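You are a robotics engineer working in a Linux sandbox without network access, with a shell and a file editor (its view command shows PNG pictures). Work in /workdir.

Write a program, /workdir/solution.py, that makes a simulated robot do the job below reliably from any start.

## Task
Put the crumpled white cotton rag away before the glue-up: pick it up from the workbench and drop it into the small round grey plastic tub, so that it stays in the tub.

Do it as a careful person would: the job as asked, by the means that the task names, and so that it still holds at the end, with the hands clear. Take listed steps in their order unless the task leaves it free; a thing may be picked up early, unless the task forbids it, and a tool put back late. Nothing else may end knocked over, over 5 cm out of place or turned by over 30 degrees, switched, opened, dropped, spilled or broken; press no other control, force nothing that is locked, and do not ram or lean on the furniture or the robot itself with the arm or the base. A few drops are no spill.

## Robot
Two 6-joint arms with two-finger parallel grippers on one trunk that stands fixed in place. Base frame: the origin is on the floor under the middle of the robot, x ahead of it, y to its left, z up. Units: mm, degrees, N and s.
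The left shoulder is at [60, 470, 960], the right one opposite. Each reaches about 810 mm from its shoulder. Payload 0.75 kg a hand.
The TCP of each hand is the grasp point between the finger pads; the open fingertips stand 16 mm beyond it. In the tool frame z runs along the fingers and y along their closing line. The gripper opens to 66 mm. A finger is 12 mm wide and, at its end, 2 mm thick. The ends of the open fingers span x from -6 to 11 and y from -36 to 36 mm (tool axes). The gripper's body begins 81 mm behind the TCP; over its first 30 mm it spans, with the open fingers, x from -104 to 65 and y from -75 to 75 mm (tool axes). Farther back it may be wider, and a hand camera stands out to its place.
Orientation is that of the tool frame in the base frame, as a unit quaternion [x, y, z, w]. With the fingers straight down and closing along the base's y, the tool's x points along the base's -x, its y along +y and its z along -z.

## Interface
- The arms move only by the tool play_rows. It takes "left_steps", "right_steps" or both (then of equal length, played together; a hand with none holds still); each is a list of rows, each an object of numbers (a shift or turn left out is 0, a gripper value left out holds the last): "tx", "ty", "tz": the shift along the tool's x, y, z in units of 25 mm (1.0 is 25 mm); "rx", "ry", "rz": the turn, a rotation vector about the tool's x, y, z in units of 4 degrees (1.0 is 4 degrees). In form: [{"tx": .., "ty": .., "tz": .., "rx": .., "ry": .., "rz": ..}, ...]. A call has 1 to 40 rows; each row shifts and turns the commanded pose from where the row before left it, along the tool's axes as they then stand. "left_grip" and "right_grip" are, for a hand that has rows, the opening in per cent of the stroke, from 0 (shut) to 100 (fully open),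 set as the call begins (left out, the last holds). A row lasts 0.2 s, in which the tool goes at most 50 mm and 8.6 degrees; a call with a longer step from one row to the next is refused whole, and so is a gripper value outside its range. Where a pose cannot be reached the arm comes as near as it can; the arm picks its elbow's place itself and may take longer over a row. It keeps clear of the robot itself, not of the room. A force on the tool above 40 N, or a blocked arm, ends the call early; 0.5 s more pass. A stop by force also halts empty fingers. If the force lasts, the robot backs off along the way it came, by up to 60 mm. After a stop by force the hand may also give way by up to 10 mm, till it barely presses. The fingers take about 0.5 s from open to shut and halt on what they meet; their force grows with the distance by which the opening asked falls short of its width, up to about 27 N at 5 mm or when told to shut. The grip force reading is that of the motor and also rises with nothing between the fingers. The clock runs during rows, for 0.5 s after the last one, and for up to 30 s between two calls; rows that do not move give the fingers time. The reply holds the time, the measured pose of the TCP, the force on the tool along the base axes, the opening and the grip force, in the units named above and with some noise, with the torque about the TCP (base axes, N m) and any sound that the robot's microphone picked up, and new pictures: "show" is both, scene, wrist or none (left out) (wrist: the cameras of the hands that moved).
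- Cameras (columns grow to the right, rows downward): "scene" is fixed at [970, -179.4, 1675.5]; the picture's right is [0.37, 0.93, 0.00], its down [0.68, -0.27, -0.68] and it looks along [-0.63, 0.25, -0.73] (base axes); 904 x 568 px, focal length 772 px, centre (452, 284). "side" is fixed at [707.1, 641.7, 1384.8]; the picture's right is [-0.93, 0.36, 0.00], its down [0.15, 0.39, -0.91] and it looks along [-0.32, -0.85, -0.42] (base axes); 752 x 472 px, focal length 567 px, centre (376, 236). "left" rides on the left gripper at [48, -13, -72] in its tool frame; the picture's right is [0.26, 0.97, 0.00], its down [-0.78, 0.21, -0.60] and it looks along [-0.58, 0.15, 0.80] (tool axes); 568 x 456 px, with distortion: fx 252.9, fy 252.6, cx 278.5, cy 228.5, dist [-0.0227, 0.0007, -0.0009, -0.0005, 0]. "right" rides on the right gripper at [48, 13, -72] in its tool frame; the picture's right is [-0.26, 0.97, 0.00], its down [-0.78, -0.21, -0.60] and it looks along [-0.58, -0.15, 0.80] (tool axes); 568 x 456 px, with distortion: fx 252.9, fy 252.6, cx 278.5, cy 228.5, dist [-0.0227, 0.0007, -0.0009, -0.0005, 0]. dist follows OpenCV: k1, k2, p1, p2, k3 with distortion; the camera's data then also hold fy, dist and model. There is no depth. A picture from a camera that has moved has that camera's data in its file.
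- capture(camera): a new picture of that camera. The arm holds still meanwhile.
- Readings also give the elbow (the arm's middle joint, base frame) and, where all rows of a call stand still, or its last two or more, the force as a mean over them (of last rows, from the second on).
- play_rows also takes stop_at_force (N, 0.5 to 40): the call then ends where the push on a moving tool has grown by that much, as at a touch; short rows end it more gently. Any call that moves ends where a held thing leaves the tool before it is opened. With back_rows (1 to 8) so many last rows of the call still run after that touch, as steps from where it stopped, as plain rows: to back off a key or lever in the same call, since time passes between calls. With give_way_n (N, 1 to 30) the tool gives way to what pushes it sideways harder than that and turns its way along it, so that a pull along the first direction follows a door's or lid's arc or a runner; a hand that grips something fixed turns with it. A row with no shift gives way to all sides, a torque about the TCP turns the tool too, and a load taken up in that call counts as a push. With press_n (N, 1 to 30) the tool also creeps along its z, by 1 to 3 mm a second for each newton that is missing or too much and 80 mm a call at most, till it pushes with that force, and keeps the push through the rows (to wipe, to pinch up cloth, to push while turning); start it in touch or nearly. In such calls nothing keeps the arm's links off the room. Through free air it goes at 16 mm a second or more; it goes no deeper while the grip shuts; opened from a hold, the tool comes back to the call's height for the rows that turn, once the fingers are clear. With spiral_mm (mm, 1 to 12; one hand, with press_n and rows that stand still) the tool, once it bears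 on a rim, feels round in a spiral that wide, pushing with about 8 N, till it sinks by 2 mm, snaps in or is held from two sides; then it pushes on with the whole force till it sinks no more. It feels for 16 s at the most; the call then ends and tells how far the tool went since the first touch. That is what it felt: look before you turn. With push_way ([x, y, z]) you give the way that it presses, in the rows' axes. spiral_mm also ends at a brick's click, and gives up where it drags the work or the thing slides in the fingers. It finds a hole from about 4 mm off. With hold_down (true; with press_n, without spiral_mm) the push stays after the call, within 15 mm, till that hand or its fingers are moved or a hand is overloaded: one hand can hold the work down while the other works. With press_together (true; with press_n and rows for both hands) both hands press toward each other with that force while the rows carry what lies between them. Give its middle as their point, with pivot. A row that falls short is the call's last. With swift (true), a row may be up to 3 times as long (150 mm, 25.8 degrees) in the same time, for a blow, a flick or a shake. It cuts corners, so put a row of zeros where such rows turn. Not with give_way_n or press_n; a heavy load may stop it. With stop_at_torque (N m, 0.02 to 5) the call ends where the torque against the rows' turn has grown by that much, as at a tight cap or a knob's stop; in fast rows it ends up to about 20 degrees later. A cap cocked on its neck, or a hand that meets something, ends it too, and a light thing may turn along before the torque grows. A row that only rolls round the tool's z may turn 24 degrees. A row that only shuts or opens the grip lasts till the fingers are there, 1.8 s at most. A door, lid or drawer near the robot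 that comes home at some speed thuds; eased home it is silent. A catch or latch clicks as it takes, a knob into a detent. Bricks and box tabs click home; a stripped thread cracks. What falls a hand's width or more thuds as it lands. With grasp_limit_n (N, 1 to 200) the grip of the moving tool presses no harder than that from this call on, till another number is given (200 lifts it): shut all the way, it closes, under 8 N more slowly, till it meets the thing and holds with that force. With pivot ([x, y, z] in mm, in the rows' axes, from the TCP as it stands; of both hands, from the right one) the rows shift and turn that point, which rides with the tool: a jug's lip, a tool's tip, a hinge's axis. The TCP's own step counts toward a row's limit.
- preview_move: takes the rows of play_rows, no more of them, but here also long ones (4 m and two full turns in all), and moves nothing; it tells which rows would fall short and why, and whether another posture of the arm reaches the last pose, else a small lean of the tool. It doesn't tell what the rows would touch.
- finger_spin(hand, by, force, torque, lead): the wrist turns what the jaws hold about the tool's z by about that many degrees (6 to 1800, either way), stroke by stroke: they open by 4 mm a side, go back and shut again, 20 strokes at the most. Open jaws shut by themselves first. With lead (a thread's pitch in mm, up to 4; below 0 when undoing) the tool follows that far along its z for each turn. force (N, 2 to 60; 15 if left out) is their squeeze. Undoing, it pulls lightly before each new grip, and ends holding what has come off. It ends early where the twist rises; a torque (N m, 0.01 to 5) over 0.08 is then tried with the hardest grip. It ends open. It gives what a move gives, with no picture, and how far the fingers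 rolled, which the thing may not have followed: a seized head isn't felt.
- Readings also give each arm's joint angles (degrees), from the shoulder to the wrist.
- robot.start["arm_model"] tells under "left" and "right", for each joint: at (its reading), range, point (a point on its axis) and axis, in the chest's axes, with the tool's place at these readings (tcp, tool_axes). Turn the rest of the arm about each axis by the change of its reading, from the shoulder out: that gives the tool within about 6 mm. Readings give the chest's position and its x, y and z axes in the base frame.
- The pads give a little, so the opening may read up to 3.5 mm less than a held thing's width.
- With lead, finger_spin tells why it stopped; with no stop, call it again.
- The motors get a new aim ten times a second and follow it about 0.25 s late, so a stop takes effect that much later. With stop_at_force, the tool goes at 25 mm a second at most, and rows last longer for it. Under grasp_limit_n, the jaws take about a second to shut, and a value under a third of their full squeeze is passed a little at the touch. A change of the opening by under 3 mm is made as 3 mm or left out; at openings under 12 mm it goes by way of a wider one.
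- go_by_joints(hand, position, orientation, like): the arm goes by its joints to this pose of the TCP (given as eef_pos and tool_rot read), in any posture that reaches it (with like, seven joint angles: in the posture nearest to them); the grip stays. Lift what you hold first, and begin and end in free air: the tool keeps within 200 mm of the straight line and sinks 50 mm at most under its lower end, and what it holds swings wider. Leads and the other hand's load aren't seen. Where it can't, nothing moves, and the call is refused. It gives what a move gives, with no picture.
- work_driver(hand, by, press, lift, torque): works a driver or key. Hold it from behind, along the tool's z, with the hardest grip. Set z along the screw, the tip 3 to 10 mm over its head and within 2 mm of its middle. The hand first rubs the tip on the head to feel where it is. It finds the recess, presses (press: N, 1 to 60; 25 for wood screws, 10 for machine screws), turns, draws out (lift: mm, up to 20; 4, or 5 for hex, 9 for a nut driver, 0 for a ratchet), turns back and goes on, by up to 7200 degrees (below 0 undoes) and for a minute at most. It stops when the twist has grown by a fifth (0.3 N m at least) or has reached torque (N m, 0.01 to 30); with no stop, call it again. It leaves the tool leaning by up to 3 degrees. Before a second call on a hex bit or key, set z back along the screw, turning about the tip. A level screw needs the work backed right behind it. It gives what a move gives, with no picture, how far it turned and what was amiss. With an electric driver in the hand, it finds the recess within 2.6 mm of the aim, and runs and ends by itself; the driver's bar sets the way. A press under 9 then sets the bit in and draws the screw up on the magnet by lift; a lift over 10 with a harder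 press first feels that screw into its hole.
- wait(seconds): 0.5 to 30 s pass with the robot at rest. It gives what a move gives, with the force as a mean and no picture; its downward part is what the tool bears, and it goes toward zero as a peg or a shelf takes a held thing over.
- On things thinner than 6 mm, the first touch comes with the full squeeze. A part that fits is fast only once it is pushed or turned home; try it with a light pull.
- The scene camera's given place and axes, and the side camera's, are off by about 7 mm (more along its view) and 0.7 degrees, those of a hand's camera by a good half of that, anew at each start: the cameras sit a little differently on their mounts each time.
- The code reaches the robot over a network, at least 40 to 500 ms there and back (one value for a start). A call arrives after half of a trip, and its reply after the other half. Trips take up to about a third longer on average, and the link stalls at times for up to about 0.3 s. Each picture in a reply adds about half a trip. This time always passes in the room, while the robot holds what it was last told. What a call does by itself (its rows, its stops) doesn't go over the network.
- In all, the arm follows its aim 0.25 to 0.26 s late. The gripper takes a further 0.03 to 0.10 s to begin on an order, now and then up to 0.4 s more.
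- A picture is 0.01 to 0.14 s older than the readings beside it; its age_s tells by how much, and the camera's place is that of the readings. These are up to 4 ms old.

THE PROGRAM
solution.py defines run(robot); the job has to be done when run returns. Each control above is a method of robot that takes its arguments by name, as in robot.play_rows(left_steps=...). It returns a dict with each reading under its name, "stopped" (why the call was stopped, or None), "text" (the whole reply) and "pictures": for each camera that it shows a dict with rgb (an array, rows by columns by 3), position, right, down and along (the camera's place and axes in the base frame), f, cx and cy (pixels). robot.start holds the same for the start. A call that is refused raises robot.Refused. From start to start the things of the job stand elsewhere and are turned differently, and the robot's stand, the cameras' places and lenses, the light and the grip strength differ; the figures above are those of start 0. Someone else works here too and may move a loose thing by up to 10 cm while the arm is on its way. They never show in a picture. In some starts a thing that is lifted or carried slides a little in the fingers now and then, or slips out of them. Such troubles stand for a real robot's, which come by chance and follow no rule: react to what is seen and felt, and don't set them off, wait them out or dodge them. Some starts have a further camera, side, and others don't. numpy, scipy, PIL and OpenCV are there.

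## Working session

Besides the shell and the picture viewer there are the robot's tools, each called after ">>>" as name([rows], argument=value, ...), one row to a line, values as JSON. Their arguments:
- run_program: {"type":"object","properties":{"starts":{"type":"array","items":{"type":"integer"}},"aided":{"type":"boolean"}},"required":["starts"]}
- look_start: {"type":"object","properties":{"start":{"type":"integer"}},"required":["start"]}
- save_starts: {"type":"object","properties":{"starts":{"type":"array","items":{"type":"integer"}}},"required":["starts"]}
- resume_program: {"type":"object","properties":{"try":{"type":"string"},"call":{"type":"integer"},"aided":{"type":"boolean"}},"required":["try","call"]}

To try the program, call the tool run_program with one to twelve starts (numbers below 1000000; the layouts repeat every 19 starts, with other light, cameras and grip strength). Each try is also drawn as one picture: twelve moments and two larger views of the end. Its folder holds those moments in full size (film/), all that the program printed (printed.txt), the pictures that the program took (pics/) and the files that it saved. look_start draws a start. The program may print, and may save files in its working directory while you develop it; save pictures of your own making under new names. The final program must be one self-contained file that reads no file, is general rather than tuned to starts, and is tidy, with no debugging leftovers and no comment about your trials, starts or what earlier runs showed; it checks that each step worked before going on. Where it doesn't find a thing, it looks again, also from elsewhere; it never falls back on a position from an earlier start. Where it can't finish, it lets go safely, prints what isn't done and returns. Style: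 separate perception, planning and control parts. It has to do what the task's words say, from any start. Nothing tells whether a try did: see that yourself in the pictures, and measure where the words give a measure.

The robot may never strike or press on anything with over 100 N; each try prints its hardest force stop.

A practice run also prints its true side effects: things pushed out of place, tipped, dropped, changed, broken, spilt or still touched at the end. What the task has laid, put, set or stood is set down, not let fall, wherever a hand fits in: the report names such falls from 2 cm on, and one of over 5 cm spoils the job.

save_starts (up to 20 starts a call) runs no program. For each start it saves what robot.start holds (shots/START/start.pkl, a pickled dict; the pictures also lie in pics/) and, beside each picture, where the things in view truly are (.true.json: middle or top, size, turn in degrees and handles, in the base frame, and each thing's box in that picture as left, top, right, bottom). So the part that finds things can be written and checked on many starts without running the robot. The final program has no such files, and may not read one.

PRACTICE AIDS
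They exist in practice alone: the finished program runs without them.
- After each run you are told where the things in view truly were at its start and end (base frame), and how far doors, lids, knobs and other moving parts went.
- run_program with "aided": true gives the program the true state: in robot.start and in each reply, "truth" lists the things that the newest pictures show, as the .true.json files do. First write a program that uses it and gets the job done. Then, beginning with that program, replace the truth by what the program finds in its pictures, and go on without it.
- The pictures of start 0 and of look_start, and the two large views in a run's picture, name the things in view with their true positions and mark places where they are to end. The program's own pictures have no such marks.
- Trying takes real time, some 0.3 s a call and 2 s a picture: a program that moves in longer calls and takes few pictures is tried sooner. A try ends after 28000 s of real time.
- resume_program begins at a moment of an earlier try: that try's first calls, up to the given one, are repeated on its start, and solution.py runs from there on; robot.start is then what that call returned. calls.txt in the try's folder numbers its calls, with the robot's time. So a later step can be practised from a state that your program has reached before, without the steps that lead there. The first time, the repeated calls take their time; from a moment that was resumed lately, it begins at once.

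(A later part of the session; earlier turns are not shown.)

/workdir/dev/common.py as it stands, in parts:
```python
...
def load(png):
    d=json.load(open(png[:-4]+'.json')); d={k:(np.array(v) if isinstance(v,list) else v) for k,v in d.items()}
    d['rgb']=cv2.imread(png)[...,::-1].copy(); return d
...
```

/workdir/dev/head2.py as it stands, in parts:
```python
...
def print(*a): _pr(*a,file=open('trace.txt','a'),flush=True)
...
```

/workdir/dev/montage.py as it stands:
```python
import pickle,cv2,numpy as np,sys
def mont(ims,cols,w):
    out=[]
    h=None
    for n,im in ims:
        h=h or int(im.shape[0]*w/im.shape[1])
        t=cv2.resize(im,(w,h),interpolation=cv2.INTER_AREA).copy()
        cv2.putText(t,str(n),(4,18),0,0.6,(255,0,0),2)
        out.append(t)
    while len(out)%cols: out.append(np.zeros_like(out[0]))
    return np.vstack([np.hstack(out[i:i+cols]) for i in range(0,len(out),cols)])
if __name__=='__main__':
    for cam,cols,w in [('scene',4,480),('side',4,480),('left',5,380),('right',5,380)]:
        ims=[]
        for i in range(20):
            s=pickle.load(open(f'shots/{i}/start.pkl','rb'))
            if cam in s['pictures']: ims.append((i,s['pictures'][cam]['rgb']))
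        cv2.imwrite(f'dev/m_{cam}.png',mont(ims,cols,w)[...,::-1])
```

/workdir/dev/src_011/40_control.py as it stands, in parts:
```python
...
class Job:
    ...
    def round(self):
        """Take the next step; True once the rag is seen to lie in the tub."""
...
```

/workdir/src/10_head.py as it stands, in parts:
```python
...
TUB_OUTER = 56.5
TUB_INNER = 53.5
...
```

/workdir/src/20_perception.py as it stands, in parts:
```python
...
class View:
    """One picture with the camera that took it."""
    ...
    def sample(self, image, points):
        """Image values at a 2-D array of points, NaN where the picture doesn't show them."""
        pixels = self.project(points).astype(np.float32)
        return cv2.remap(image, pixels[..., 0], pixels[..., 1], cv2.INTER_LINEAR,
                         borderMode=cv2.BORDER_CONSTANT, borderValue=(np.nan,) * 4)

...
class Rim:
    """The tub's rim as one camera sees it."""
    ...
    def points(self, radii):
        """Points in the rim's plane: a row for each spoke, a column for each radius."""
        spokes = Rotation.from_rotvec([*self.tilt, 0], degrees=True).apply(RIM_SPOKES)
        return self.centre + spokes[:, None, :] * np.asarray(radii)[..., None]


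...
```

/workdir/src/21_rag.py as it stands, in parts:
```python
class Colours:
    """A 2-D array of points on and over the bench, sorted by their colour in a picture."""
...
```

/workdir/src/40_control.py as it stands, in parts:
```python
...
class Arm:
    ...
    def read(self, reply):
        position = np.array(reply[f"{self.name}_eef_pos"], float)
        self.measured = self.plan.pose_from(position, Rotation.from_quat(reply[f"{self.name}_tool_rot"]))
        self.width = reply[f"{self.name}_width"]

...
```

View /workdir/dev/a.png

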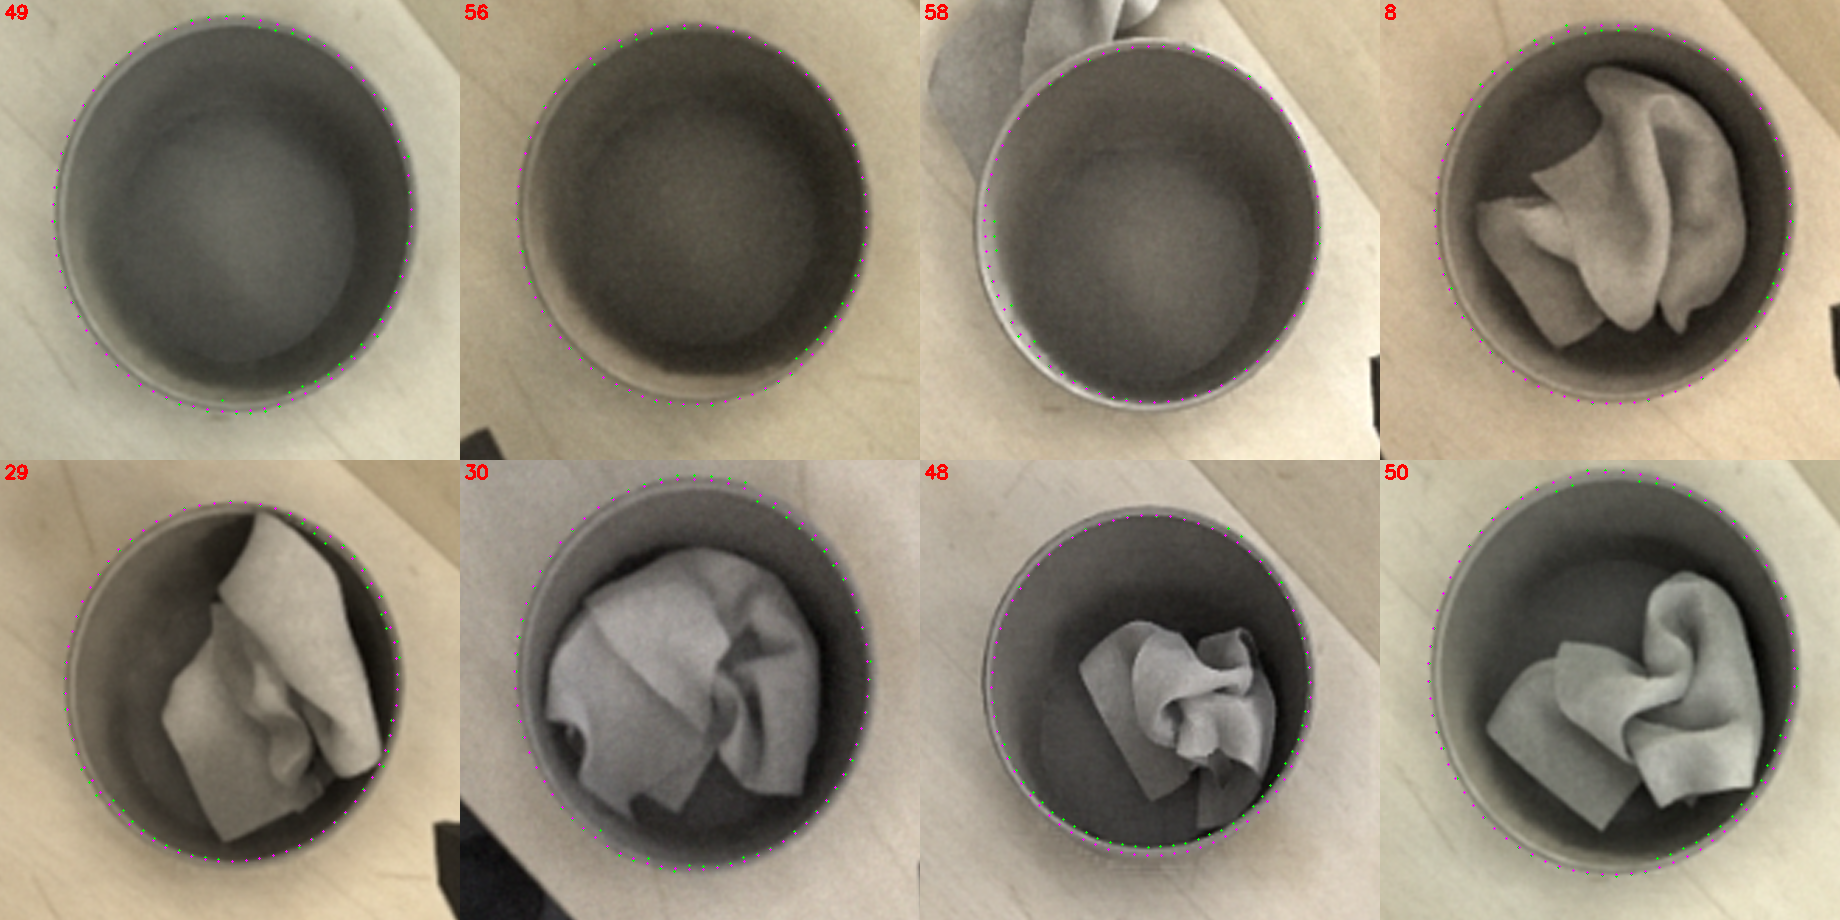

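```bash
cd /workdir/dev; cat > t_feat3.py <<'E'
from common import *
exec(''.join(open(f).read() for f in sorted(glob.glob('/workdir/src/[12]*.py'))))
S=pickle.load(open('set_in.pkl','rb')); RM=pickle.load(open('rims.pkl','rb'))
lab={**{i:'EMPTY' for i in (49,52,54,56,58,60,62,64)},**{i:'DRAPE' for i in (0,1,2,3,6,39,42,46,55,63,66)},**{i:'flap' for i in (7,9,10,11,13,14,33,34,35,36,37,38,51)}}
F=[]
for i,s in enumerate(S):
    v=View(s['cam'],s['pic']); rim=Rim(*RM[i])
    inn=rim.points(np.arange(TUB_INNER-7,TUB_INNER-1.9,1)); ou=rim.points(np.arange(TUB_OUTER+4,TUB_OUTER+9.1,1))
    f={}
    f['dW']=v.sample(v.warmth,ou).mean(1)-v.sample(v.warmth,inn).mean(1)
    f['dL']=v.sample(v.log_grey,ou).mean(1)-v.sample(v.log_grey,inn).mean(1)
    rr=np.arange(TUB_OUTER+4,TUB_OUTER+80,2.0)
    C=Colours(v,rim.points(rr)); b0=np.nanmedian(v.sample(v.blue,rim.points(rr))/C.whiteness)
    f['wh']=C.whiteness[:,:3].mean(1); f['to']=C.tone[:,:3].mean(1)
    f['deep']=v.sample(v.blue,rim.points(np.arange(38,50.1,1))).mean(1)/b0
    f['deepmin']=v.sample(v.blue,rim.points(np.arange(38,56.1,1))).min(1)/b0
    r2=np.arange(TUB_INNER-10,TUB_OUTER+10.1,0.5)
    pr=v.sample(v.woodiness,rim.points(r2))
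    g=ndimage.gaussian_filter1d(pr,1.5,axis=1,order=1)-ndimage.gaussian_filter1d(pr,5,axis=1,order=1)
    g=ndimage.median_filter(g,(5,1),mode='wrap')
    f['line']=np.abs(g[:,14:-14]).max(1)*4
    f['seen']=rim.seen
    F.append(f)
pickle.dump((F,lab),open('feat.pkl','wb'))
for i in map(int,sys.argv[1:]):
    f=F[i]; c=np.where((f['dW']<0.05)&(np.abs(f['dL'])<0.5)&(f['wh']>0.4)&(f['to']<-0.02))[0]
    print(i,lab.get(i,'in'),len(c),{k:(np.percentile(x[c],[20,50,80]).round(2).tolist() if len(c) else None) for k,x in f.items() if k in('line','seen','deep','wh','to')})
E
python3 t_feat3.py 0 1 2 3 6 39 42 46 55 63 66 7 9 13 14 33 51 49 56 58 54 64 5 8 29 30 48 50
```

```text
0 DRAPE 17 {'wh': [0.85, 0.93, 1.16], 'to': [-0.16, -0.15, -0.13], 'deep': [0.83, 0.95, 1.04], 'line': [0.01, 0.01, 0.02], 'seen': [0.0, 0.41, 0.43]}
1 DRAPE 20 {'wh': [0.76, 0.78, 0.83], 'to': [-0.17, -0.16, -0.15], 'deep': [0.83, 0.88, 0.94], 'line': [0.01, 0.01, 0.02], 'seen': [0.0, 0.0, 0.41]}
2 DRAPE 17 {'wh': [0.71, 0.86, 1.13], 'to': [-0.15, -0.12, -0.1], 'deep': [0.62, 0.72, 1.12], 'line': [0.02, 0.05, 0.13], 'seen': [0.0, 0.89, 1.0]}
3 DRAPE 18 {'wh': [0.46, 0.93, 1.12], 'to': [-0.33, -0.11, -0.04], 'deep': [0.42, 0.46, 0.56], 'line': [0.07, 0.1, 0.3], 'seen': [0.78, 0.97, 1.0]}
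6 DRAPE 9 {'wh': [0.7, 0.75, 0.81], 'to': [-0.27, -0.24, -0.22], 'deep': [0.41, 0.43, 0.69], 'line': [0.02, 0.02, 0.02], 'seen': [0.0, 0.48, 0.61]}
39 DRAPE 22 {'wh': [0.86, 0.89, 1.01], 'to': [-0.15, -0.12, -0.06], 'deep': [0.89, 0.98, 1.01], 'line': [0.01, 0.01, 0.02], 'seen': [0.0, 0.0, 0.59]}
42 DRAPE 35 {'wh': [0.83, 0.89, 1.03], 'to': [-0.09, -0.05, -0.03], 'deep': [0.52, 0.56, 0.82], 'line': [0.02, 0.09, 0.11], 'seen': [0.44, 0.99, 1.0]}
46 DRAPE 14 {'wh': [1.17, 1.26, 1.34], 'to': [-0.12, -0.11, -0.09], 'deep': [0.85, 0.9, 1.0], 'line': [0.02, 0.04, 0.12], 'seen': [0.0, 0.7, 1.0]}
55 DRAPE 16 {'wh': [0.98, 1.1, 1.21], 'to': [-0.15, -0.11, -0.08], 'deep': [0.74, 1.07, 1.18], 'line': [0.04, 0.13, 0.17], 'seen': [0.39, 0.72, 1.0]}
63 DRAPE 21 {'wh': [0.7, 0.86, 1.01], 'to': [-0.13, -0.1, -0.07], 'deep': [0.33, 0.73, 0.79], 'line': [0.01, 0.02, 0.19], 'seen': [0.0, 0.49, 0.77]}
66 DRAPE 17 {'wh': [0.87, 0.96, 1.03], 'to': [-0.13, -0.11, -0.09], 'deep': [0.9, 0.97, 0.98], 'line': [0.01, 0.01, 0.02], 'seen': [0.0, 0.0, 0.33]}
7 flap 4 {'wh': [0.84, 0.86, 0.88], 'to': [-0.15, -0.15, -0.14], 'deep': [0.86, 0.92, 0.97], 'line': [0.01, 0.01, 0.01], 'seen': [0.0, 0.0, 0.17]}
9 flap 12 {'wh': [0.87, 0.94, 1.02], 'to': [-0.15, -0.13, -0.09], 'deep': [0.94, 0.97, 0.97], 'line': [0.0, 0.01, 0.01], 'seen': [0.0, 0.0, 0.0]}
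13 flap 10 {'wh': [0.77, 0.78, 0.97], 'to': [-0.11, -0.09, -0.03], 'deep': [0.48, 0.9, 0.94], 'line': [0.01, 0.02, 0.14], 'seen': [0.0, 0.0, 0.97]}
14 flap 7 {'wh': [1.03, 1.05, 1.09], 'to': [-0.09, -0.06, -0.03], 'deep': [0.51, 1.18, 1.2], 'line': [0.01, 0.02, 0.16], 'seen': [0.4, 0.48, 1.0]}
33 flap 10 {'wh': [1.11, 1.13, 1.16], 'to': [-0.12, -0.1, -0.09], 'deep': [0.75, 0.89, 0.99], 'line': [0.01, 0.01, 0.02], 'seen': [0.0, 0.23, 0.5]}
51 flap 4 {'wh': [1.06, 1.12, 1.19], 'to': [-0.09, -0.07, -0.06], 'deep': [1.16, 1.22, 1.27], 'line': [0.01, 0.01, 0.01], 'seen': [0.0, 0.0, 0.19]}
49 EMPTY 15 {'wh': [0.84, 0.88, 0.91], 'to': [-0.06, -0.05, -0.03], 'deep': [0.45, 0.48, 0.49], 'line': [0.09, 0.1, 0.11], 'seen': [0.8, 0.87, 1.0]}
56 EMPTY 24 {'wh': [0.81, 0.84, 0.89], 'to': [-0.08, -0.07, -0.04], 'deep': [0.44, 0.5, 0.53], 'line': [0.09, 0.1, 0.11], 'seen': [0.62, 0.74, 0.91]}
58 EMPTY 23 {'wh': [0.63, 0.68, 0.75], 'to': [-0.19, -0.18, -0.09], 'deep': [0.42, 0.42, 0.45], 'line': [0.15, 0.18, 0.2], 'seen': [0.87, 1.0, 1.0]}
54 EMPTY 4 {'wh': [0.8, 0.83, 0.84], 'to': [-0.18, -0.18, -0.15], 'deep': [0.5, 0.5, 0.51], 'line': [0.12, 0.12, 0.12], 'seen': [1.0, 1.0, 1.0]}
64 EMPTY 9 {'wh': [0.47, 0.54, 0.62], 'to': [-0.32, -0.25, -0.22], 'deep': [0.33, 0.34, 0.35], 'line': [0.38, 0.51, 0.81], 'seen': [1.0, 1.0, 1.0]}
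5 in 8 {'wh': [0.82, 0.88, 1.25], 'to': [-0.12, -0.09, -0.04], 'deep': [0.56, 0.66, 0.73], 'line': [0.06, 0.21, 0.29], 'seen': [0.87, 1.0, 1.0]}
8 in 14 {'wh': [0.84, 0.86, 0.88], 'to': [-0.05, -0.05, -0.04], 'deep': [0.38, 0.4, 0.44], 'line': [0.07, 0.08, 0.09], 'seen': [0.84, 0.88, 0.89]}
29 in 10 {'wh': [0.78, 0.82, 0.87], 'to': [-0.05, -0.04, -0.04], 'deep': [0.45, 0.49, 0.5], 'line': [0.08, 0.08, 0.09], 'seen': [0.86, 0.92, 0.99]}
30 in 8 {'wh': [0.82, 0.83, 0.84], 'to': [-0.08, -0.08, -0.07], 'deep': [0.39, 0.44, 0.47], 'line': [0.08, 0.1, 0.11], 'seen': [0.89, 1.0, 1.0]}
48 in 2 {'wh': [0.81, 0.81, 0.82], 'to': [-0.08, -0.08, -0.08], 'deep': [0.46, 0.46, 0.46], 'line': [0.14, 0.14, 0.14], 'seen': [0.94, 0.94, 0.95]}
50 in 13 {'wh': [0.85, 0.88, 0.9], 'to': [-0.06, -0.04, -0.04], 'deep': [0.36, 0.39, 0.42], 'line': [0.1, 0.11, 0.11], 'seen': [0.82, 0.89, 1.0]}
```

```bash
cd /workdir/dev; cat > t_feat4.py <<'E'
from common import *
from scipy import ndimage
F,lab=pickle.load(open('feat.pkl','rb'))
def run(c,n=7): return round(ndimage.uniform_filter1d(c.astype(float),n,mode='wrap').max()*n)
R={
'line':lambda f:(f['line']<0.04)&(f['wh']>0.4),
'line+dW':lambda f:(f['line']<0.04)&(f['wh']>0.4)&(f['dW']<0.06),
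'bright':lambda f:(f['deep']>0.65)&(f['wh']>0.8)&(f['to']<-0.05),
'bright+dW':lambda f:(f['deep']>0.65)&(f['wh']>0.8)&(f['to']<-0.04)&(f['dW']<0.05),
'or':lambda f:((f['line']<0.04)&(f['wh']>0.4))|((f['deep']>0.65)&(f['wh']>0.8)&(f['to']<-0.05)),
'or2':lambda f:(f['to']<-0.04)&(((f['line']<0.04)&(f['wh']>0.4))|((f['deep']>0.65)&(f['wh']>0.8))),
}
for k,r in R.items():
    print(k)
    for L in ('DRAPE','flap','in','EMPTY'): print('   ',L,' '.join(f"{run(r(f))}" for i,f in enumerate(F) if lab.get(i,'in')==L))
E
python3 t_feat4.py
```

```text
line
    DRAPE 7 7 5 4 7 7 7 7 4 7 7
    flap 7 7 7 7 7 7 7 7 7 7 7 0 6
    in 1 0 0 0 0 7 4 0 0 0 0 0 0 0 0 0 0 0 0 3 1 0 0 0 0 0 0 0 0 0 0 0 0 0 0 0
    EMPTY 0 0 0 0 0 0 0 0
line+dW
    DRAPE 7 7 5 4 7 7 7 7 4 7 7
    flap 5 7 7 4 7 5 7 7 7 7 7 0 5
    in 1 0 0 0 0 7 4 0 0 0 0 0 0 0 0 0 0 0 0 0 1 0 0 0 0 0 0 0 0 0 0 0 0 0 0 0
    EMPTY 0 0 0 0 0 0 0 0
bright
    DRAPE 7 3 5 0 4 7 7 7 7 7 7
    flap 7 7 7 7 1 5 7 7 7 7 7 0 7
    in 1 4 0 0 0 0 0 0 0 4 0 1 0 0 0 0 0 0 0 4 2 0 7 0 0 0 0 0 0 0 0 0 0 0 0 0
    EMPTY 0 0 0 0 0 0 0 0
bright+dW
    DRAPE 7 3 5 0 3 7 7 7 7 7 7
    flap 4 7 6 4 1 4 7 7 7 7 7 0 4
    in 0 4 0 0 0 0 0 0 0 4 0 1 0 0 0 0 0 0 0 2 1 0 2 0 0 0 0 0 0 0 0 0 0 1 0 0
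    EMPTY 0 0 0 0 0 0 0 0
or
    DRAPE 7 7 7 4 7 7 7 7 7 7 7
    flap 7 7 7 7 7 7 7 7 7 7 7 0 7
    in 1 4 0 0 0 7 4 0 0 4 0 1 0 0 0 0 0 0 0 4 3 0 7 0 0 0 0 0 0 0 0 0 0 0 0 0
    EMPTY 0 0 0 0 0 0 0 0
or2
    DRAPE 7 7 7 1 7 7 7 7 7 7 7
    flap 7 7 7 7 7 7 7 7 7 7 7 0 7
    in 2 4 0 1 0 4 2 0 0 4 0 1 1 0 0 0 0 0 0 5 3 0 7 0 0 1 0 0 0 0 0 1 0 1 0 1
    EMPTY 0 0 0 0 0 0 0 0
```

```bash
cd /workdir/dev; python3 - <<'E'
import re
s=open('t_feat4.py').read()
s=s[:s.index('R={')]+'''R={
'a':lambda f:(f['wh']>0.4)&(f['dW']<0.05)&(((f['line']<0.04)&(f['dL']<0.45))|((f['deep']>0.65)&(f['wh']>0.8)&(f['to']<-0.04))),
'b':lambda f:(f['wh']>0.4)&(f['dW']<0.06)&(f['dL']<0.5)&((f['line']<0.04)|((f['deep']>0.65)&(f['to']<-0.05))),
'c':lambda f:(f['wh']>0.4)&(f['dW']<0.06)&(f['dL']<0.5)&((f['line']<0.04)|((f['deep']>0.7)&(f['to']<-0.07))),
'd':lambda f:(f['wh']>0.4)&(f['dL']<0.5)&((f['line']<0.04)|((f['deep']>0.7)&(f['to']<-0.07))),
}
'''+s[s.index('for k,r in R'):]
open('t_feat4.py','w').write(s)
E
python3 t_feat4.py
```

```text
a
    DRAPE 7 7 6 1 7 7 7 7 7 7 7
    flap 4 7 6 4 7 4 7 7 7 7 7 0 4
    in 0 4 0 0 0 0 0 0 0 4 0 1 0 0 0 0 0 0 0 2 1 0 2 0 0 0 0 0 0 0 0 0 0 1 0 0
    EMPTY 0 0 0 0 0 0 0 0
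b
    DRAPE 7 7 6 2 7 7 7 7 7 7 7
    flap 5 7 7 4 7 5 7 7 7 7 7 0 6
    in 1 4 0 0 0 0 3 0 0 0 0 0 0 0 0 1 0 0 0 0 2 0 2 0 0 0 0 0 0 0 0 0 0 0 0 0
    EMPTY 0 0 0 0 0 0 0 0
c
    DRAPE 7 7 6 2 7 7 7 7 7 7 7
    flap 5 7 7 4 7 5 7 7 7 7 7 0 6
    in 1 4 0 0 0 0 3 0 0 0 0 0 0 0 0 0 0 0 0 0 2 0 0 0 0 0 0 0 0 0 0 0 0 0 0 0
    EMPTY 0 0 0 0 0 0 0 0
d
    DRAPE 7 7 6 2 7 7 7 7 7 7 7
    flap 7 7 7 7 7 7 7 7 7 7 7 0 7
    in 4 5 0 0 0 0 3 4 0 0 0 0 0 0 0 0 0 0 0 1 3 0 0 0 0 0 0 0 0 0 0 0 0 0 0 0
    EMPTY 0 0 0 0 0 0 0 0
```

```bash
cd /workdir/dev; grep -E "pick_from_rim|SETBACK|look_into" ../runs/015_start52/trace.txt | grep -v "cap " | cut -c1-170; echo; grep -E "pick_from_rim/pinch|SETBACK|look_into" ../runs/015_start53/trace.txt ../runs/014_start13[358]/trace.txt -h| grep -v "cap " | cut -c1-170
```

```text
!! SETBACK the rag slipped out
       look_into right -> Contents(filled=np.False_, overhang=array([6.123234e-17, 1.000000e+00, 0.000000e+00]))
r 23 pick_from_rim/aim/close_look_at_tub/stand_by t 54.4 cmd [ 251. -237. 1130.] err [ 3.  3. -6.] ang [0, 0, 0] st 477 F [ 9. 10.  8.] w 66.0  
l 12 pick_from_rim/aim/close_look_at_tub t 57.4 cmd [3.590e+02 1.000e+00 1.045e+03] err [0. 1. 8.] ang [42, 0, 0] st 482 F [ 1. -2.  7.] w 65.5  
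l 6 pick_from_rim/rise t 61.2 cmd [3.59e+02 1.00e+00 1.15e+03] err [-1.  2.  1.] ang [42, 0, 0] st 541 F [-10.  16. -11.] w 65.5  
l 7 pick_from_rim t 63.2 cmd [ 391.   24. 1150.] err [-3. -0.  2.] ang [33, 0, 30] st 572 F [-14.  17. -13.] w 65.5  
l 2 pick_from_rim/pinch t 64.2 cmd [ 391.   24. 1150.] err [-3. -0.  2.] ang [33, 0, 30] st 572 F [-12.  16. -13.] w 65.5  
l 10 pick_from_rim/pinch t 66.8 cmd [ 391.   24. 1005.] err [-1.  0.  1.] ang [10, 0, 30] st 574 F [-16.  22.  -8.] w 65.5  
l 5 pick_from_rim/pinch t 68.5 cmd [391.  24. 959.] err [ 2. -1.  6.] ang [7, 0, 30] st 567 F [ 4. -4.  6.] w 65.5  
l 2 pick_from_rim/pinch/grip t 69.8 cmd [391.  24. 959.] err [ 1. -0.  2.] ang [7, 0, 30] st 567 F [-12.  17.  -4.] w 0.0  
l 4 pick_from_rim/pinch t 71.2 cmd [ 391.   24. 1005.] err [  1.   1. -21.] ang [10, 0, 30] st 574 F [-0.  2. -9.] w 0.0  
!! SETBACK the fingers came up empty
       look_into right -> Contents(filled=np.False_, overhang=array([6.123234e-17, 1.000000e+00, 0.000000e+00]))
r 23 pick_from_rim/aim/close_look_at_tub/stand_by t 89.1 cmd [ 251. -236. 1130.] err [ 3.  5. -6.] ang [0, 0, 0] st 478 F [ 9. 11.  7.] w 66.0  
l 12 pick_from_rim/aim/close_look_at_tub t 92.1 cmd [ 358.    3. 1045.] err [-1.  2.  3.] ang [42, 0, 0] st 481 F [ 3. -4.  6.] w 65.5  
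l 6 pick_from_rim/rise t 95.6 cmd [ 358.    3. 1150.] err [-3.  4. -0.] ang [42, 0, 0] st 540 F [ -8.  15. -11.] w 65.5  
l 7 pick_from_rim t 97.7 cmd [ 390.   24. 1150.] err [-3.  2.  2.] ang [32, 0, 30] st 575 F [-14.  17. -14.] w 65.5  
l 2 pick_from_rim/pinch t 98.7 cmd [ 390.   24. 1150.] err [-3.  2.  2.] ang [32, 0, 30] st 575 F [-13.  16. -15.] w 65.5  
l 10 pick_from_rim/pinch t 101.3 cmd [ 390.   24. 1005.] err [-1.  3.  3.] ang [10, 0, 30] st 573 F [-14.  19.  -8.] w 65.5  
l 6 pick_from_rim/pinch t 103.1 cmd [390.  24. 953.] err [0. 1. 6.] ang [7, 0, 30] st 564 F [-0.  1.  4.] w 65.5  
l 2 pick_from_rim/pinch/grip t 104.5 cmd [390.  24. 953.] err [0. 1. 4.] ang [7, 0, 30] st 564 F [-8. 11. -1.] w 0.0  
l 5 pick_from_rim/pinch t 106.0 cmd [ 390.   24. 1005.] err [  1.  -1. -18.] ang [10, 0, 30] st 573 F [-2.  3. -8.] w 0.0  
!! SETBACK the fingers came up empty
       look_into right -> Contents(filled=np.False_, overhang=array([6.123234e-17, 1.000000e+00, 0.000000e+00]))
r 23 pick_from_rim/aim/close_look_at_tub/stand_by t 123.8 cmd [ 252. -237. 1130.] err [ 1.  6. -5.] ang [0, 0, 0] st 477 F [ 9. 11.  7.] w 66.0  
l 12 pick_from_rim/aim/close_look_at_tub t 126.8 cmd [3.590e+02 1.000e+00 1.045e+03] err [1. 0. 6.] ang [42, 0, 0] st 483 F [ 0. -3.  6.] w 66.0  
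l 6 pick_from_rim/rise t 130.3 cmd [3.59e+02 1.00e+00 1.15e+03] err [-1.  3.  0.] ang [42, 0, 0] st 541 F [ -9.  15. -11.] w 66.0  
l 7 pick_from_rim t 132.3 cmd [ 391.   24. 1150.] err [-3.  2.  2.] ang [33, 0, 30] st 572 F [-13.  18. -14.] w 66.0  
l 2 pick_from_rim/pinch t 133.3 cmd [ 391.   24. 1150.] err [-3.  2.  2.] ang [33, 0, 30] st 572 F [-13.  16. -13.] w 66.0  
l 10 pick_from_rim/pinch t 135.9 cmd [ 391.   24. 1005.] err [-1.  2.  2.] ang [10, 0, 30] st 574 F [-9. 14. -4.] w 66.0  
l 6 pick_from_rim/pinch t 137.6 cmd [391.  24. 947.] err [ 0. -1.  6.] ang [7, 0, 30] st 563 F [ 4. -3.  5.] w 66.0  
l 2 pick_from_rim/pinch/grip t 139.0 cmd [391.  24. 947.] err [ 0. -1.  4.] ang [7, 0, 30] st 563 F [-4.  5.  2.] w 0.0  
l 5 pick_from_rim/pinch t 140.6 cmd [ 391.   24. 1005.] err [ -1.   1. -19.] ang [10, 0, 30] st 574 F [-0.  2. -8.] w 0.0  
!! SETBACK the fingers came up empty
       look_into right -> Contents(filled=np.False_, overhang=None)
       look_into right -> Contents(filled=np.True_, overhang=None)

!! SETBACK the rag slipped out
       look_into right -> Contents(filled=np.False_, overhang=array([0.17364818, 0.98480775, 0.        ]))
r 2 pick_from_rim/pinch t 73.2 cmd [ 457.  -37. 1150.] err [-1. -3.  3.] ang [40, 0, 150] st 573 F [-12. -13.  -9.] w 65.9  
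r 10 pick_from_rim/pinch t 76.0 cmd [ 457.  -37. 1005.] err [-1. -1.  5.] ang [19, 0, 150] st 572 F [-17. -18.  -8.] w 65.9  
r 5 pick_from_rim/pinch t 78.1 cmd [457. -37. 959.] err [-1. -0.  9.] ang [16, 0, 150] st 566 F [3. 2. 6.] w 65.9  
r 2 pick_from_rim/pinch/grip t 84.1 cmd [457. -37. 959.] err [-1.  0.  3.] ang [16, 0, 150] st 566 F [3. 3. 5.] w 3.6  
r 4 pick_from_rim/pinch t 85.8 cmd [ 457.  -37. 1005.] err [ -1.   0. -24.] ang [19, 0, 150] st 572 F [ 2.  2. -9.] w 3.4  
       look_into right -> Contents(filled=np.True_, overhang=None)
       look_into right -> Contents(filled=np.False_, overhang=array([-0.57357644, -0.81915204,  0.        ]))
r 2 pick_from_rim/pinch t 81.9 cmd [ 417. -190. 1150.] err [-2. -1.  2.] ang [10, 0, -15] st 570 F [-14. -11. -14.] w 66.0  
r 10 pick_from_rim/pinch t 84.9 cmd [ 417. -190. 1005.] err [ 1.  2. -3.] ang [10, 0, -15] st 484 F [9. 7. 4.] w 66.0  
r 5 pick_from_rim/pinch t 86.8 cmd [ 417. -190.  959.] err [1. 1. 6.] ang [10, 0, -15] st 462 F [3. 1. 6.] w 66.0  
r 2 pick_from_rim/pinch/grip t 88.6 cmd [ 417. -190.  959.] err [0. 1. 5.] ang [10, 0, -15] st 462 F [-1. -1.  3.] w 1.5  
r 4 pick_from_rim/pinch t 90.3 cmd [ 417. -190. 1005.] err [ -0.   0. -13.] ang [10, 0, -15] st 484 F [-1. -1. -8.] w 1.5  
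       look_into right -> Contents(filled=np.True_, overhang=None)
       look_into right -> Contents(filled=np.False_, overhang=array([ 0.17364818, -0.98480775,  0.        ]))
r 2 pick_from_rim/pinch t 70.7 cmd [ 466. -169. 1150.] err [-2. -1.  2.] ang [21, 0, -60] st 574 F [-17. -11. -15.] w 65.9  
r 10 pick_from_rim/pinch t 73.3 cmd [ 466. -169. 1005.] err [ 0. -1.  6.] ang [1, 0, -60] st 558 F [4. 2. 7.] w 65.9  
r 5 pick_from_rim/pinch t 74.9 cmd [ 466. -169.  959.] err [ 0. -0.  7.] ang [1, 0, -60] st 540 F [3. 3. 6.] w 65.9  
r 2 pick_from_rim/pinch/grip t 80.8 cmd [ 466. -169.  959.] err [ 0. -0.  2.] ang [1, 0, -60] st 540 F [3. 1. 3.] w 3.1  
r 4 pick_from_rim/pinch t 82.2 cmd [ 466. -169. 1005.] err [-0. -1. -4.] ang [1, 0, -60] st 558 F [-13. -10.  -8.] w 3.1  
       look_into right -> Contents(filled=np.True_, overhang=None)
       look_into right -> Contents(filled=np.False_, overhang=array([0.96592583, 0.25881905, 0.        ]))
r 2 pick_from_rim/pinch t 78.2 cmd [ 554.  -91. 1150.] err [-1. -1.  1.] ang [48, 0, 15] st 574 F [-20. -14. -13.] w 66.0  
r 10 pick_from_rim/pinch t 81.0 cmd [ 554.  -91. 1005.] err [-1.  0.  2.] ang [28, 0, 15] st 573 F [-19. -14.  -7.] w 66.0  
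r 3 pick_from_rim/pinch t 82.4 cmd [554. -91. 977.] err [0. 1. 7.] ang [28, 0, 15] st 563 F [4. 3. 7.] w 66.0  
r 2 pick_from_rim/pinch/grip t 88.4 cmd [554. -91. 977.] err [0. 2. 4.] ang [28, 0, 15] st 563 F [-7. -6.  0.] w 3.9  
r 3 pick_from_rim/pinch t 89.8 cmd [ 554.  -91. 1005.] err [-1. -0. -0.] ang [28, 0, 15] st 573 F [-20. -15.  -8.] w 3.9  
       look_into right -> Contents(filled=np.True_, overhang=None)
```

```bash
cd /workdir/dev; grep -v "^      " ../runs/015_start51/trace.txt | grep -v "cap " | cut -c1-210 | sed -n 10,42p; echo ...; grep -v "^      " ../runs/015_start51/trace.txt | grep -v "cap " | cut -c1-330 | tail -42 | head -24
```

```text
l 8 put_in_tub/rise t 24.9 cmd [ 690.  188. 1150.] err [  5.  -3. -32.] ang [63, 0, 0] st 584 F [ -3.  -0. -10.] w 3.4  
l 12 put_in_tub/pass_on/lay_down t 30.3 cmd [ 430.   80. 1150.] err [  7.  -2. -13.] ang [29, 0, 0] st 572 F [ 19. -19.  13.] w 3.2  
l 18 put_in_tub/pass_on/lay_down t 34.8 cmd [430.  80. 940.] err [-0.  2.  1.] ang [0, 0, 0] st 567 F [-20.  21.  -6.] w 3.2  
l 2 put_in_tub/pass_on/lay_down/let_go/grip t 40.8 cmd [430.  80. 940.] err [1. 0. 1.] ang [0, 0, 0] st 567 F [-8.  8.  0.] w 42.1  
l 15 put_in_tub/pass_on/lay_down/let_go/rise t 44.6 cmd [ 430.   80. 1150.] err [  3.  -2. -20.] ang [29, 0, 0] st 572 F [-0. -2. -7.] w 42.1  
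l 2 put_in_tub/pass_on/lay_down/let_go/grip t 46.1 cmd [ 430.   80. 1150.] err [  4.  -2. -13.] ang [29, 0, 0] st 572 F [ 12. -13.   7.] w 65.9  
l 4 inspect/close_look_at_tub/stand_by t 48.6 cmd [ 356.   71. 1130.] err [ 4.  1. -6.] ang [15, 0, 0] st 575 F [ 5. -7.  3.] w 65.9  
r 25 inspect/close_look_at_tub t 54.4 cmd [ 452. -147. 1130.] err [-0. -2.  2.] ang [18, 0, 165] st 573 F [-15. -14. -13.] w 65.9  
r 23 stand_by t 60.7 cmd [ 329. -256. 1130.] err [ 4.  3. -5.] ang [0, 0, 0] st 505 F [11. 10.  7.] w 65.9  
r 12 pick_from_bench/aim/close_look_at_tub t 66.7 cmd [ 453. -157. 1045.] err [ 0. -0.  7.] ang [42, 0, 0] st 436 F [0. 1. 6.] w 65.9  
r 6 pick_from_bench/close_look_at_rag/rise t 72.0 cmd [ 453. -157. 1150.] err [ 1. -0. -7.] ang [42, 0, 0] st 500 F [-6. -5. -9.] w 65.9  
r 15 pick_from_bench/close_look_at_rag t 75.7 cmd [ 379.   34. 1006.] err [ 14. -11. 114.] ang [40, 0, 0] st 509 F [ -8. -12.  -8.] w 65.9 stopped in row 15 (right hand): the force on the tool passed its limit 
!! SETBACK stopped in row 15 (right hand): the force on the tool passed its limit at 40 N (the readings are from after the stop) (hand on the other arm); the commanded pose is now the measured one
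r 27 inspect/close_look_at_tub t 82.5 cmd [ 454. -153. 1130.] err [-2.  1.  6.] ang [19, 0, 165] st 568 F [-17. -12. -13.] w 65.9  
r 24 stand_by t 89.2 cmd [ 329. -256. 1130.] err [ 4.  4. -4.] ang [0, 0, 0] st 505 F [11. 10.  7.] w 65.9  
r 12 pick_from_bench/aim/close_look_at_tub t 95.0 cmd [ 452. -158. 1045.] err [ 0.  1. 10.] ang [42, 0, 0] st 436 F [1. 1. 6.] w 65.9  
r 6 pick_from_bench/close_look_at_rag/rise t 100.3 cmd [ 452. -158. 1150.] err [ 1.  1. -6.] ang [42, 0, 0] st 500 F [-4. -4. -8.] w 65.9  
r 15 pick_from_bench/close_look_at_rag t 104.3 cmd [ 364.   31. 1007.] err [ 23. -12.  87.] ang [40, 0, 0] st 499 F [ -7. -12.  -8.] w 65.8 stopped in row 15 (right hand): the force on the tool passed its limit
!! SETBACK stopped in row 15 (right hand): the force on the tool passed its limit at 40 N (the readings are from after the stop) (hand on the other arm); the commanded pose is now the measured one
r 3 rise t 105.7 cmd [ 387.   19. 1150.] err [-1. -1.  4.] ang [47, 0, 2] st 548 F [-10. -16. -10.] w 65.9  
r 27 inspect/close_look_at_tub t 112.6 cmd [ 449. -157. 1130.] err [1. 3. 1.] ang [20, 0, 165] st 560 F [8. 8. 8.] w 65.9  
r 24 stand_by t 119.0 cmd [ 329. -256. 1130.] err [ 3.  5. -4.] ang [0, 0, 0] st 505 F [12.  9.  8.] w 65.9  
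r 12 pick_from_bench/aim/close_look_at_tub t 125.0 cmd [ 452. -158. 1045.] err [-0.  1.  8.] ang [42, 0, 0] st 436 F [1. 2. 6.] w 65.9  
r 6 pick_from_bench/close_look_at_rag/rise t 130.4 cmd [ 452. -158. 1150.] err [ 0.  1. -9.] ang [42, 0, 0] st 500 F [-2. -3. -8.] w 65.9  
r 15 pick_from_bench/close_look_at_rag t 134.8 cmd [ 358.   29. 1005.] err [25. -9. 62.] ang [40, 0, 0] st 494 F [-6. -8. -6.] w 65.7 stopped in row 15 (right hand): the force on the tool passed its limit at 40
!! SETBACK stopped in row 15 (right hand): the force on the tool passed its limit at 40 N (the readings are from after the stop) (hand on the other arm); the commanded pose is now the measured one
r 5 rise t 136.6 cmd [ 383.   20. 1150.] err [-1. -3.  1.] ang [48, -1, 2] st 545 F [ -8. -13.  -9.] w 65.9  
r 27 inspect/close_look_at_tub t 143.5 cmd [ 446. -159. 1130.] err [0. 2. 4.] ang [21, 0, 165] st 554 F [7. 5. 5.] w 65.9  
r 24 stand_by t 150.0 cmd [ 329. -256. 1130.] err [ 2.  3. -5.] ang [0, 0, 0] st 505 F [12. 10.  7.] w 65.9  
r 12 pick_from_bench/aim/close_look_at_tub t 155.9 cmd [ 452. -158. 1045.] err [-0.  1.  9.] ang [42, 0, 0] st 435 F [0. 1. 7.] w 65.9  
r 6 pick_from_bench/close_look_at_rag/rise t 161.4 cmd [ 452. -158. 1150.] err [-0.  1. -8.] ang [42, 0, 0] st 500 F [-4. -1. -7.] w 65.9  
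r 15 pick_from_bench/close_look_at_rag t 164.6 cmd [ 359.   34. 1006.] err [ 14. -15. 113.] ang [40, 0, 0] st 499 F [ 9. -7. 20.] w 63.4  ['right hand out of reach, approached as far as the arm can: row 12 (row
r 8 pick_from_bench/close_look_at_rag/rise t 168.0 cmd [ 359.   34. 1150.] err [ 11. -12.  12.] ang [44, 0, 0] st 558 F [11. 14. 14.] w 65.7 stopped in row 7 (right hand): the force on the tool passed its limit
...
r 27 inspect/close_look_at_tub t 208.4 cmd [ 450. -158. 1130.] err [-2.  1.  2.] ang [21, 0, 165] st 557 F [-7. -5. -5.] w 65.9  
r 24 stand_by t 214.9 cmd [ 329. -256. 1130.] err [ 4.  3. -6.] ang [0, 0, 0] st 505 F [12. 10.  6.] w 65.9  
r 12 pick_from_bench/aim/close_look_at_tub t 220.9 cmd [ 453. -158. 1045.] err [-1. -1.  5.] ang [42, 0, 0] st 436 F [1. 2. 7.] w 65.9  
r 6 pick_from_bench/close_look_at_rag/rise t 226.3 cmd [ 453. -158. 1150.] err [-0.  0. -8.] ang [42, 0, 0] st 500 F [-5. -4. -9.] w 65.9  
r 15 pick_from_bench/close_look_at_rag t 230.2 cmd [ 360.   35. 1008.] err [-3. -0.  8.] ang [40, 0, 0] st 500 F [0. 2. 6.] w 65.9  
r 8 pick_from_bench/close_look_at_rag/rise t 233.8 cmd [ 360.   35. 1150.] err [ -1.   2. -15.] ang [44, 0, 0] st 559 F [-4. -6. -8.] w 65.9  
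r 7 pick_from_bench/close_look_at_rag t 236.0 cmd [ 347.   13. 1038.] err [-1.  0. -8.] ang [40, 0, 0] st 491 F [ 6. 11.  4.] w 65.9  
r 6 pick_from_bench/close_look_at_rag/rise t 239.2 cmd [ 347.   13. 1150.] err [-1. -2. -4.] ang [40, 0, 0] st 553 F [ -7. -13. -10.] w 65.9  
r 8 pick_from_bench/close_look_at_rag t 241.7 cmd [ 360.   35. 1008.] err [-3. -2.  7.] ang [40, 0, 0] st 500 F [1. 2. 7.] w 65.9  
r 8 pick_from_bench/close_look_at_rag/rise t 245.3 cmd [ 360.   35. 1150.] err [  0.   1. -18.] ang [44, 0, 0] st 559 F [-2. -4. -9.] w 65.9  
r 6 pick_from_bench/close_look_at_rag t 247.3 cmd [ 330.  -16. 1078.] err [ -1.   1. -13.] ang [40, 0, 0] st 483 F [ 9. 15.  4.] w 65.9  
!! SETBACK the rag was not where the hand looked
r 4 rise t 250.3 cmd [ 330.  -16. 1150.] err [-1. -0. -7.] ang [40, 0, 0] st 527 F [-4. -7. -9.] w 65.9  
r 27 inspect/close_look_at_tub t 257.1 cmd [ 449. -158. 1130.] err [-1.  1.  6.] ang [21, 0, 165] st 557 F [1. 0. 5.] w 65.9  
r 24 stand_by t 263.6 cmd [ 328. -256. 1130.] err [ 4.  2. -7.] ang [0, 0, 0] st 504 F [12. 10.  7.] w 65.9  
l 9 search_rag/views_from_everywhere t 270.0 cmd [ 476.  255. 1130.] err [ 37.  39. -21.] ang [8, 0, 0] st 574 F [-28.  12. -17.] w 65.9  
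!! SETBACK the left arm is off its path
l 9 inspect/close_look_at_tub/stand_by t 273.3 cmd [ 361.   67. 1130.] err [ 39.  45. -70.] ang [17, 0, 0] st 573 F [ 20. -22.  11.] w 65.9  
!! SETBACK the left arm is off its path
r 25 inspect/close_look_at_tub t 279.7 cmd [ 449. -158. 1130.] err [-1. -1.  4.] ang [21, 0, 165] st 557 F [3. 1. 7.] w 65.9  
r 24 stand_by t 286.2 cmd [ 329. -257. 1130.] err [ 4.  2. -7.] ang [0, 0, 0] st 505 F [12. 10.  7.] w 65.9  
l 9 search_rag/views_from_everywhere t 292.7 cmd [ 476.  255. 1130.] err [ 39.  40. -22.] ang [8, 0, 0] st 574 F [13. -6. 10.] w 65.9  
!! SETBACK the left arm is off its path
l 9 inspect/close_look_at_tub/stand_by t 295.9 cmd [ 361.   67. 1130.] err [ 37.  47. -69.] ang [17, 0, 0] st 573 F [ 21. -21.  10.] w 65.9  
```

View /workdir/runs/015_start51/film.png

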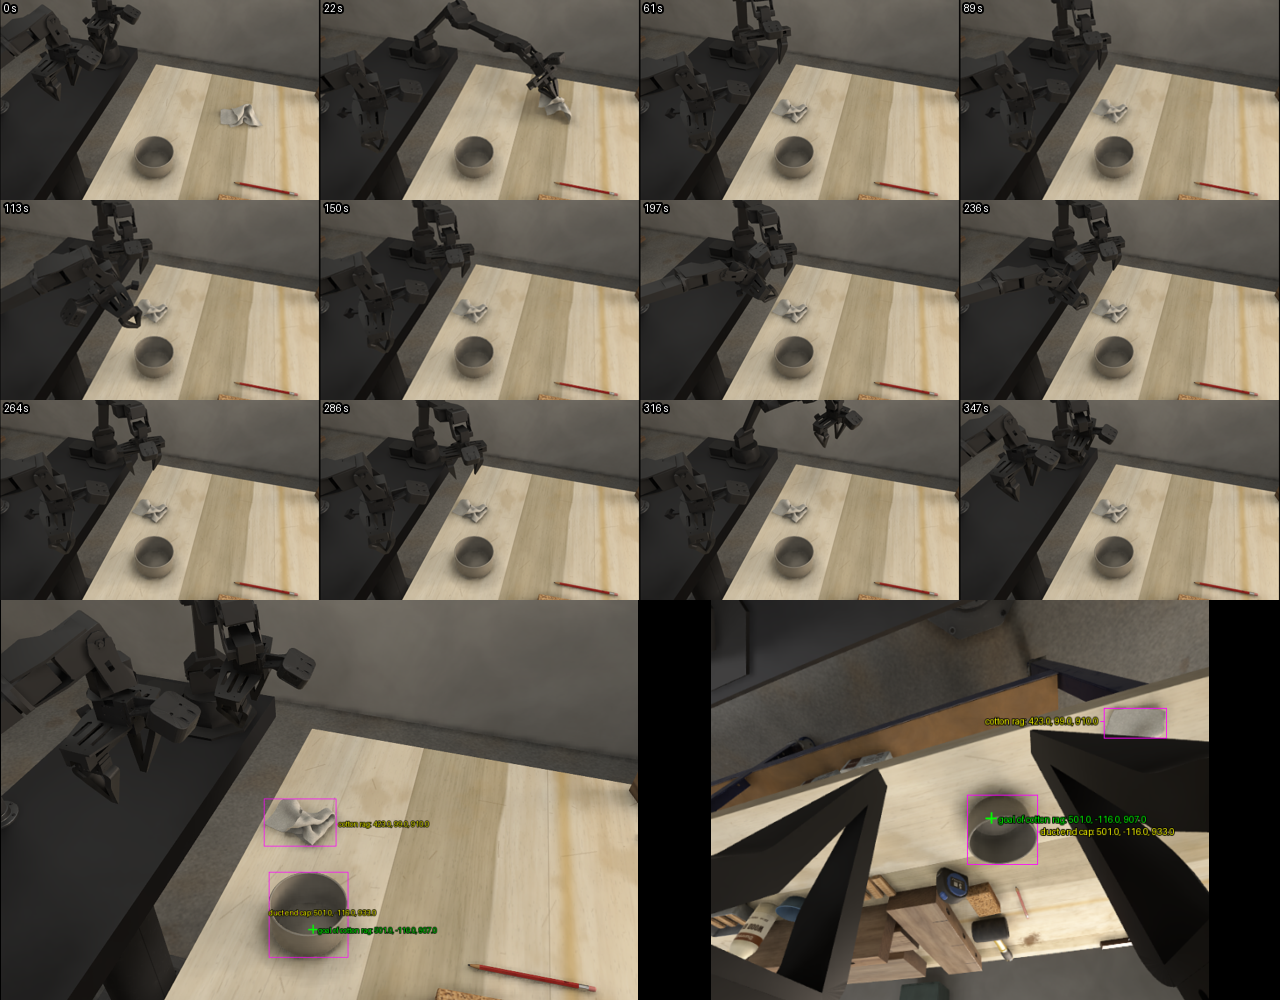

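```bash
cd /workdir/dev; python3 - <<'E'
from common import *
seen=set()
for d in ('015_start51','015_start45','015_start44'):
    L=pickle.load(open(f'../runs/{d}/log.pkl','rb'))
    prev=None
    for tag,rep,tr in L:
        if 'text' not in rep or 'left_eef_pos' not in rep: continue
        ex=[l for l in rep['text'].split('\n') if l and not l.startswith(('left_','right_','chest','time','stops so far'))]
        if prev is not None and (rep['stopped'] or any('reach' in l for l in ex)):
            print(d,rep['time'],tag[-30:],'L',np.round(np.array(rep['left_eef_pos'])-prev['left_eef_pos']),'R',np.round(np.array(rep['right_eef_pos'])-prev['right_eef_pos']))
            for l in ex:
                k=''.join(c for c in l if not c.isdigit())[:60]
                if k not in seen: seen.add(k); print('      ',l[:700])
        prev=rep
E
```

```text
015_start51 75.7 k_from_bench/close_look_at_rag L [ -2.  -1. -26.] R [-60. 181. -22.]
       right joints allow a turn about the tool's z of: [170.0, -170.0]
       stopped in row 15 (right hand): the force on the tool passed its limit at 40 N (the readings are from after the stop) (hand on the other arm); the commanded pose is now the measured one
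015_start51 104.3 k_from_bench/close_look_at_rag L [  0.   4. -23.] R [-66. 176. -51.]
015_start51 134.8 k_from_bench/close_look_at_rag L [  3.   8. -21.] R [-69. 176. -74.]
015_start51 164.6 k_from_bench/close_look_at_rag L [ 6.  9. -4.] R [-80. 176. -23.]
       right hand out of reach, approached as far as the arm can: row 12 (row 12: the arm would meet the other arm; short by 9.0 mm and 0.0 degrees)
       right joints allow a turn about the tool's z of: [170.0, 0.0]
015_start51 168.0 m_bench/close_look_at_rag/rise L [-4. -1. 20.] R [-3.  3. 44.]
015_start51 199.5 pick_from_bench/pinch L [21. 20. -1.] R [24. 17. -4.]
015_start51 201.5 rise L [ 2.  4. 14.] R [ 1. -5. 51.]
015_start45 61.2 k_from_bench/close_look_at_rag L [  3.   1. -24.] R [-13. 194.  -4.]
015_start45 85.6 k_from_bench/close_look_at_rag L [  4.   5. -18.] R [ -8. 193. -24.]
015_start45 108.9 k_from_bench/close_look_at_rag L [ 8. 10.  2.] R [-18. 189.  16.]
015_start45 111.2 m_bench/close_look_at_rag/rise L [-5. -0. 10.] R [-3.  3.  8.]
015_start45 166.4 k_from_bench/close_look_at_rag L [ -0.   0. -21.] R [ -5. 201. -37.]
015_start45 189.9 k_from_bench/close_look_at_rag L [ 8. 10.  0.] R [-18. 190.  12.]
015_start45 192.6 m_bench/close_look_at_rag/rise L [-7. -2. 13.] R [-6.  1. 13.]
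015_start45 217.2 k_from_bench/close_look_at_rag L [  3.   2. -22.] R [-16. 198. -60.]
015_start45 304.4 k_from_bench/close_look_at_rag L [ 3.  4. -1.] R [-15. 206. -23.]
015_start45 307.0 m_bench/close_look_at_rag/rise L [-8. -4. 14.] R [-8.  1. 19.]
015_start45 333.5 pick_from_bench/pinch L [ 6.  5. -0.] R [12.  9. -0.]
015_start45 358.9 k_from_bench/close_look_at_rag L [ 4.  5. -1.] R [-23. 198. -24.]
015_start45 360.4 pick_from_bench/pinch L [-2. -2. -0.] R [-4.  4. -7.]
015_start45 361.8 rise L [ 1.  3. 10.] R [4. 4. 6.]
015_start45 386.0 k_from_bench/close_look_at_rag L [ 1.  2. -1.] R [-27. 202. -38.]
015_start45 387.6 pick_from_bench/pinch L [ 0.  0. -0.] R [ 0.  0. -1.]
015_start45 393.6 withdraw/rise L [-0.  9. 18.] R [ 4. 16. 53.]
015_start44 20.8 pick_from_bench/q/pinch L [ 23. -14. -64.] R [-0. -1. -0.]
       left joints allow a turn about the tool's z of: [170.0, -170.0]
       stopped in row 13 (left hand): the force on the tool passed its limit at 40 N (the readings are from after the stop); the commanded pose is now the measured one
```

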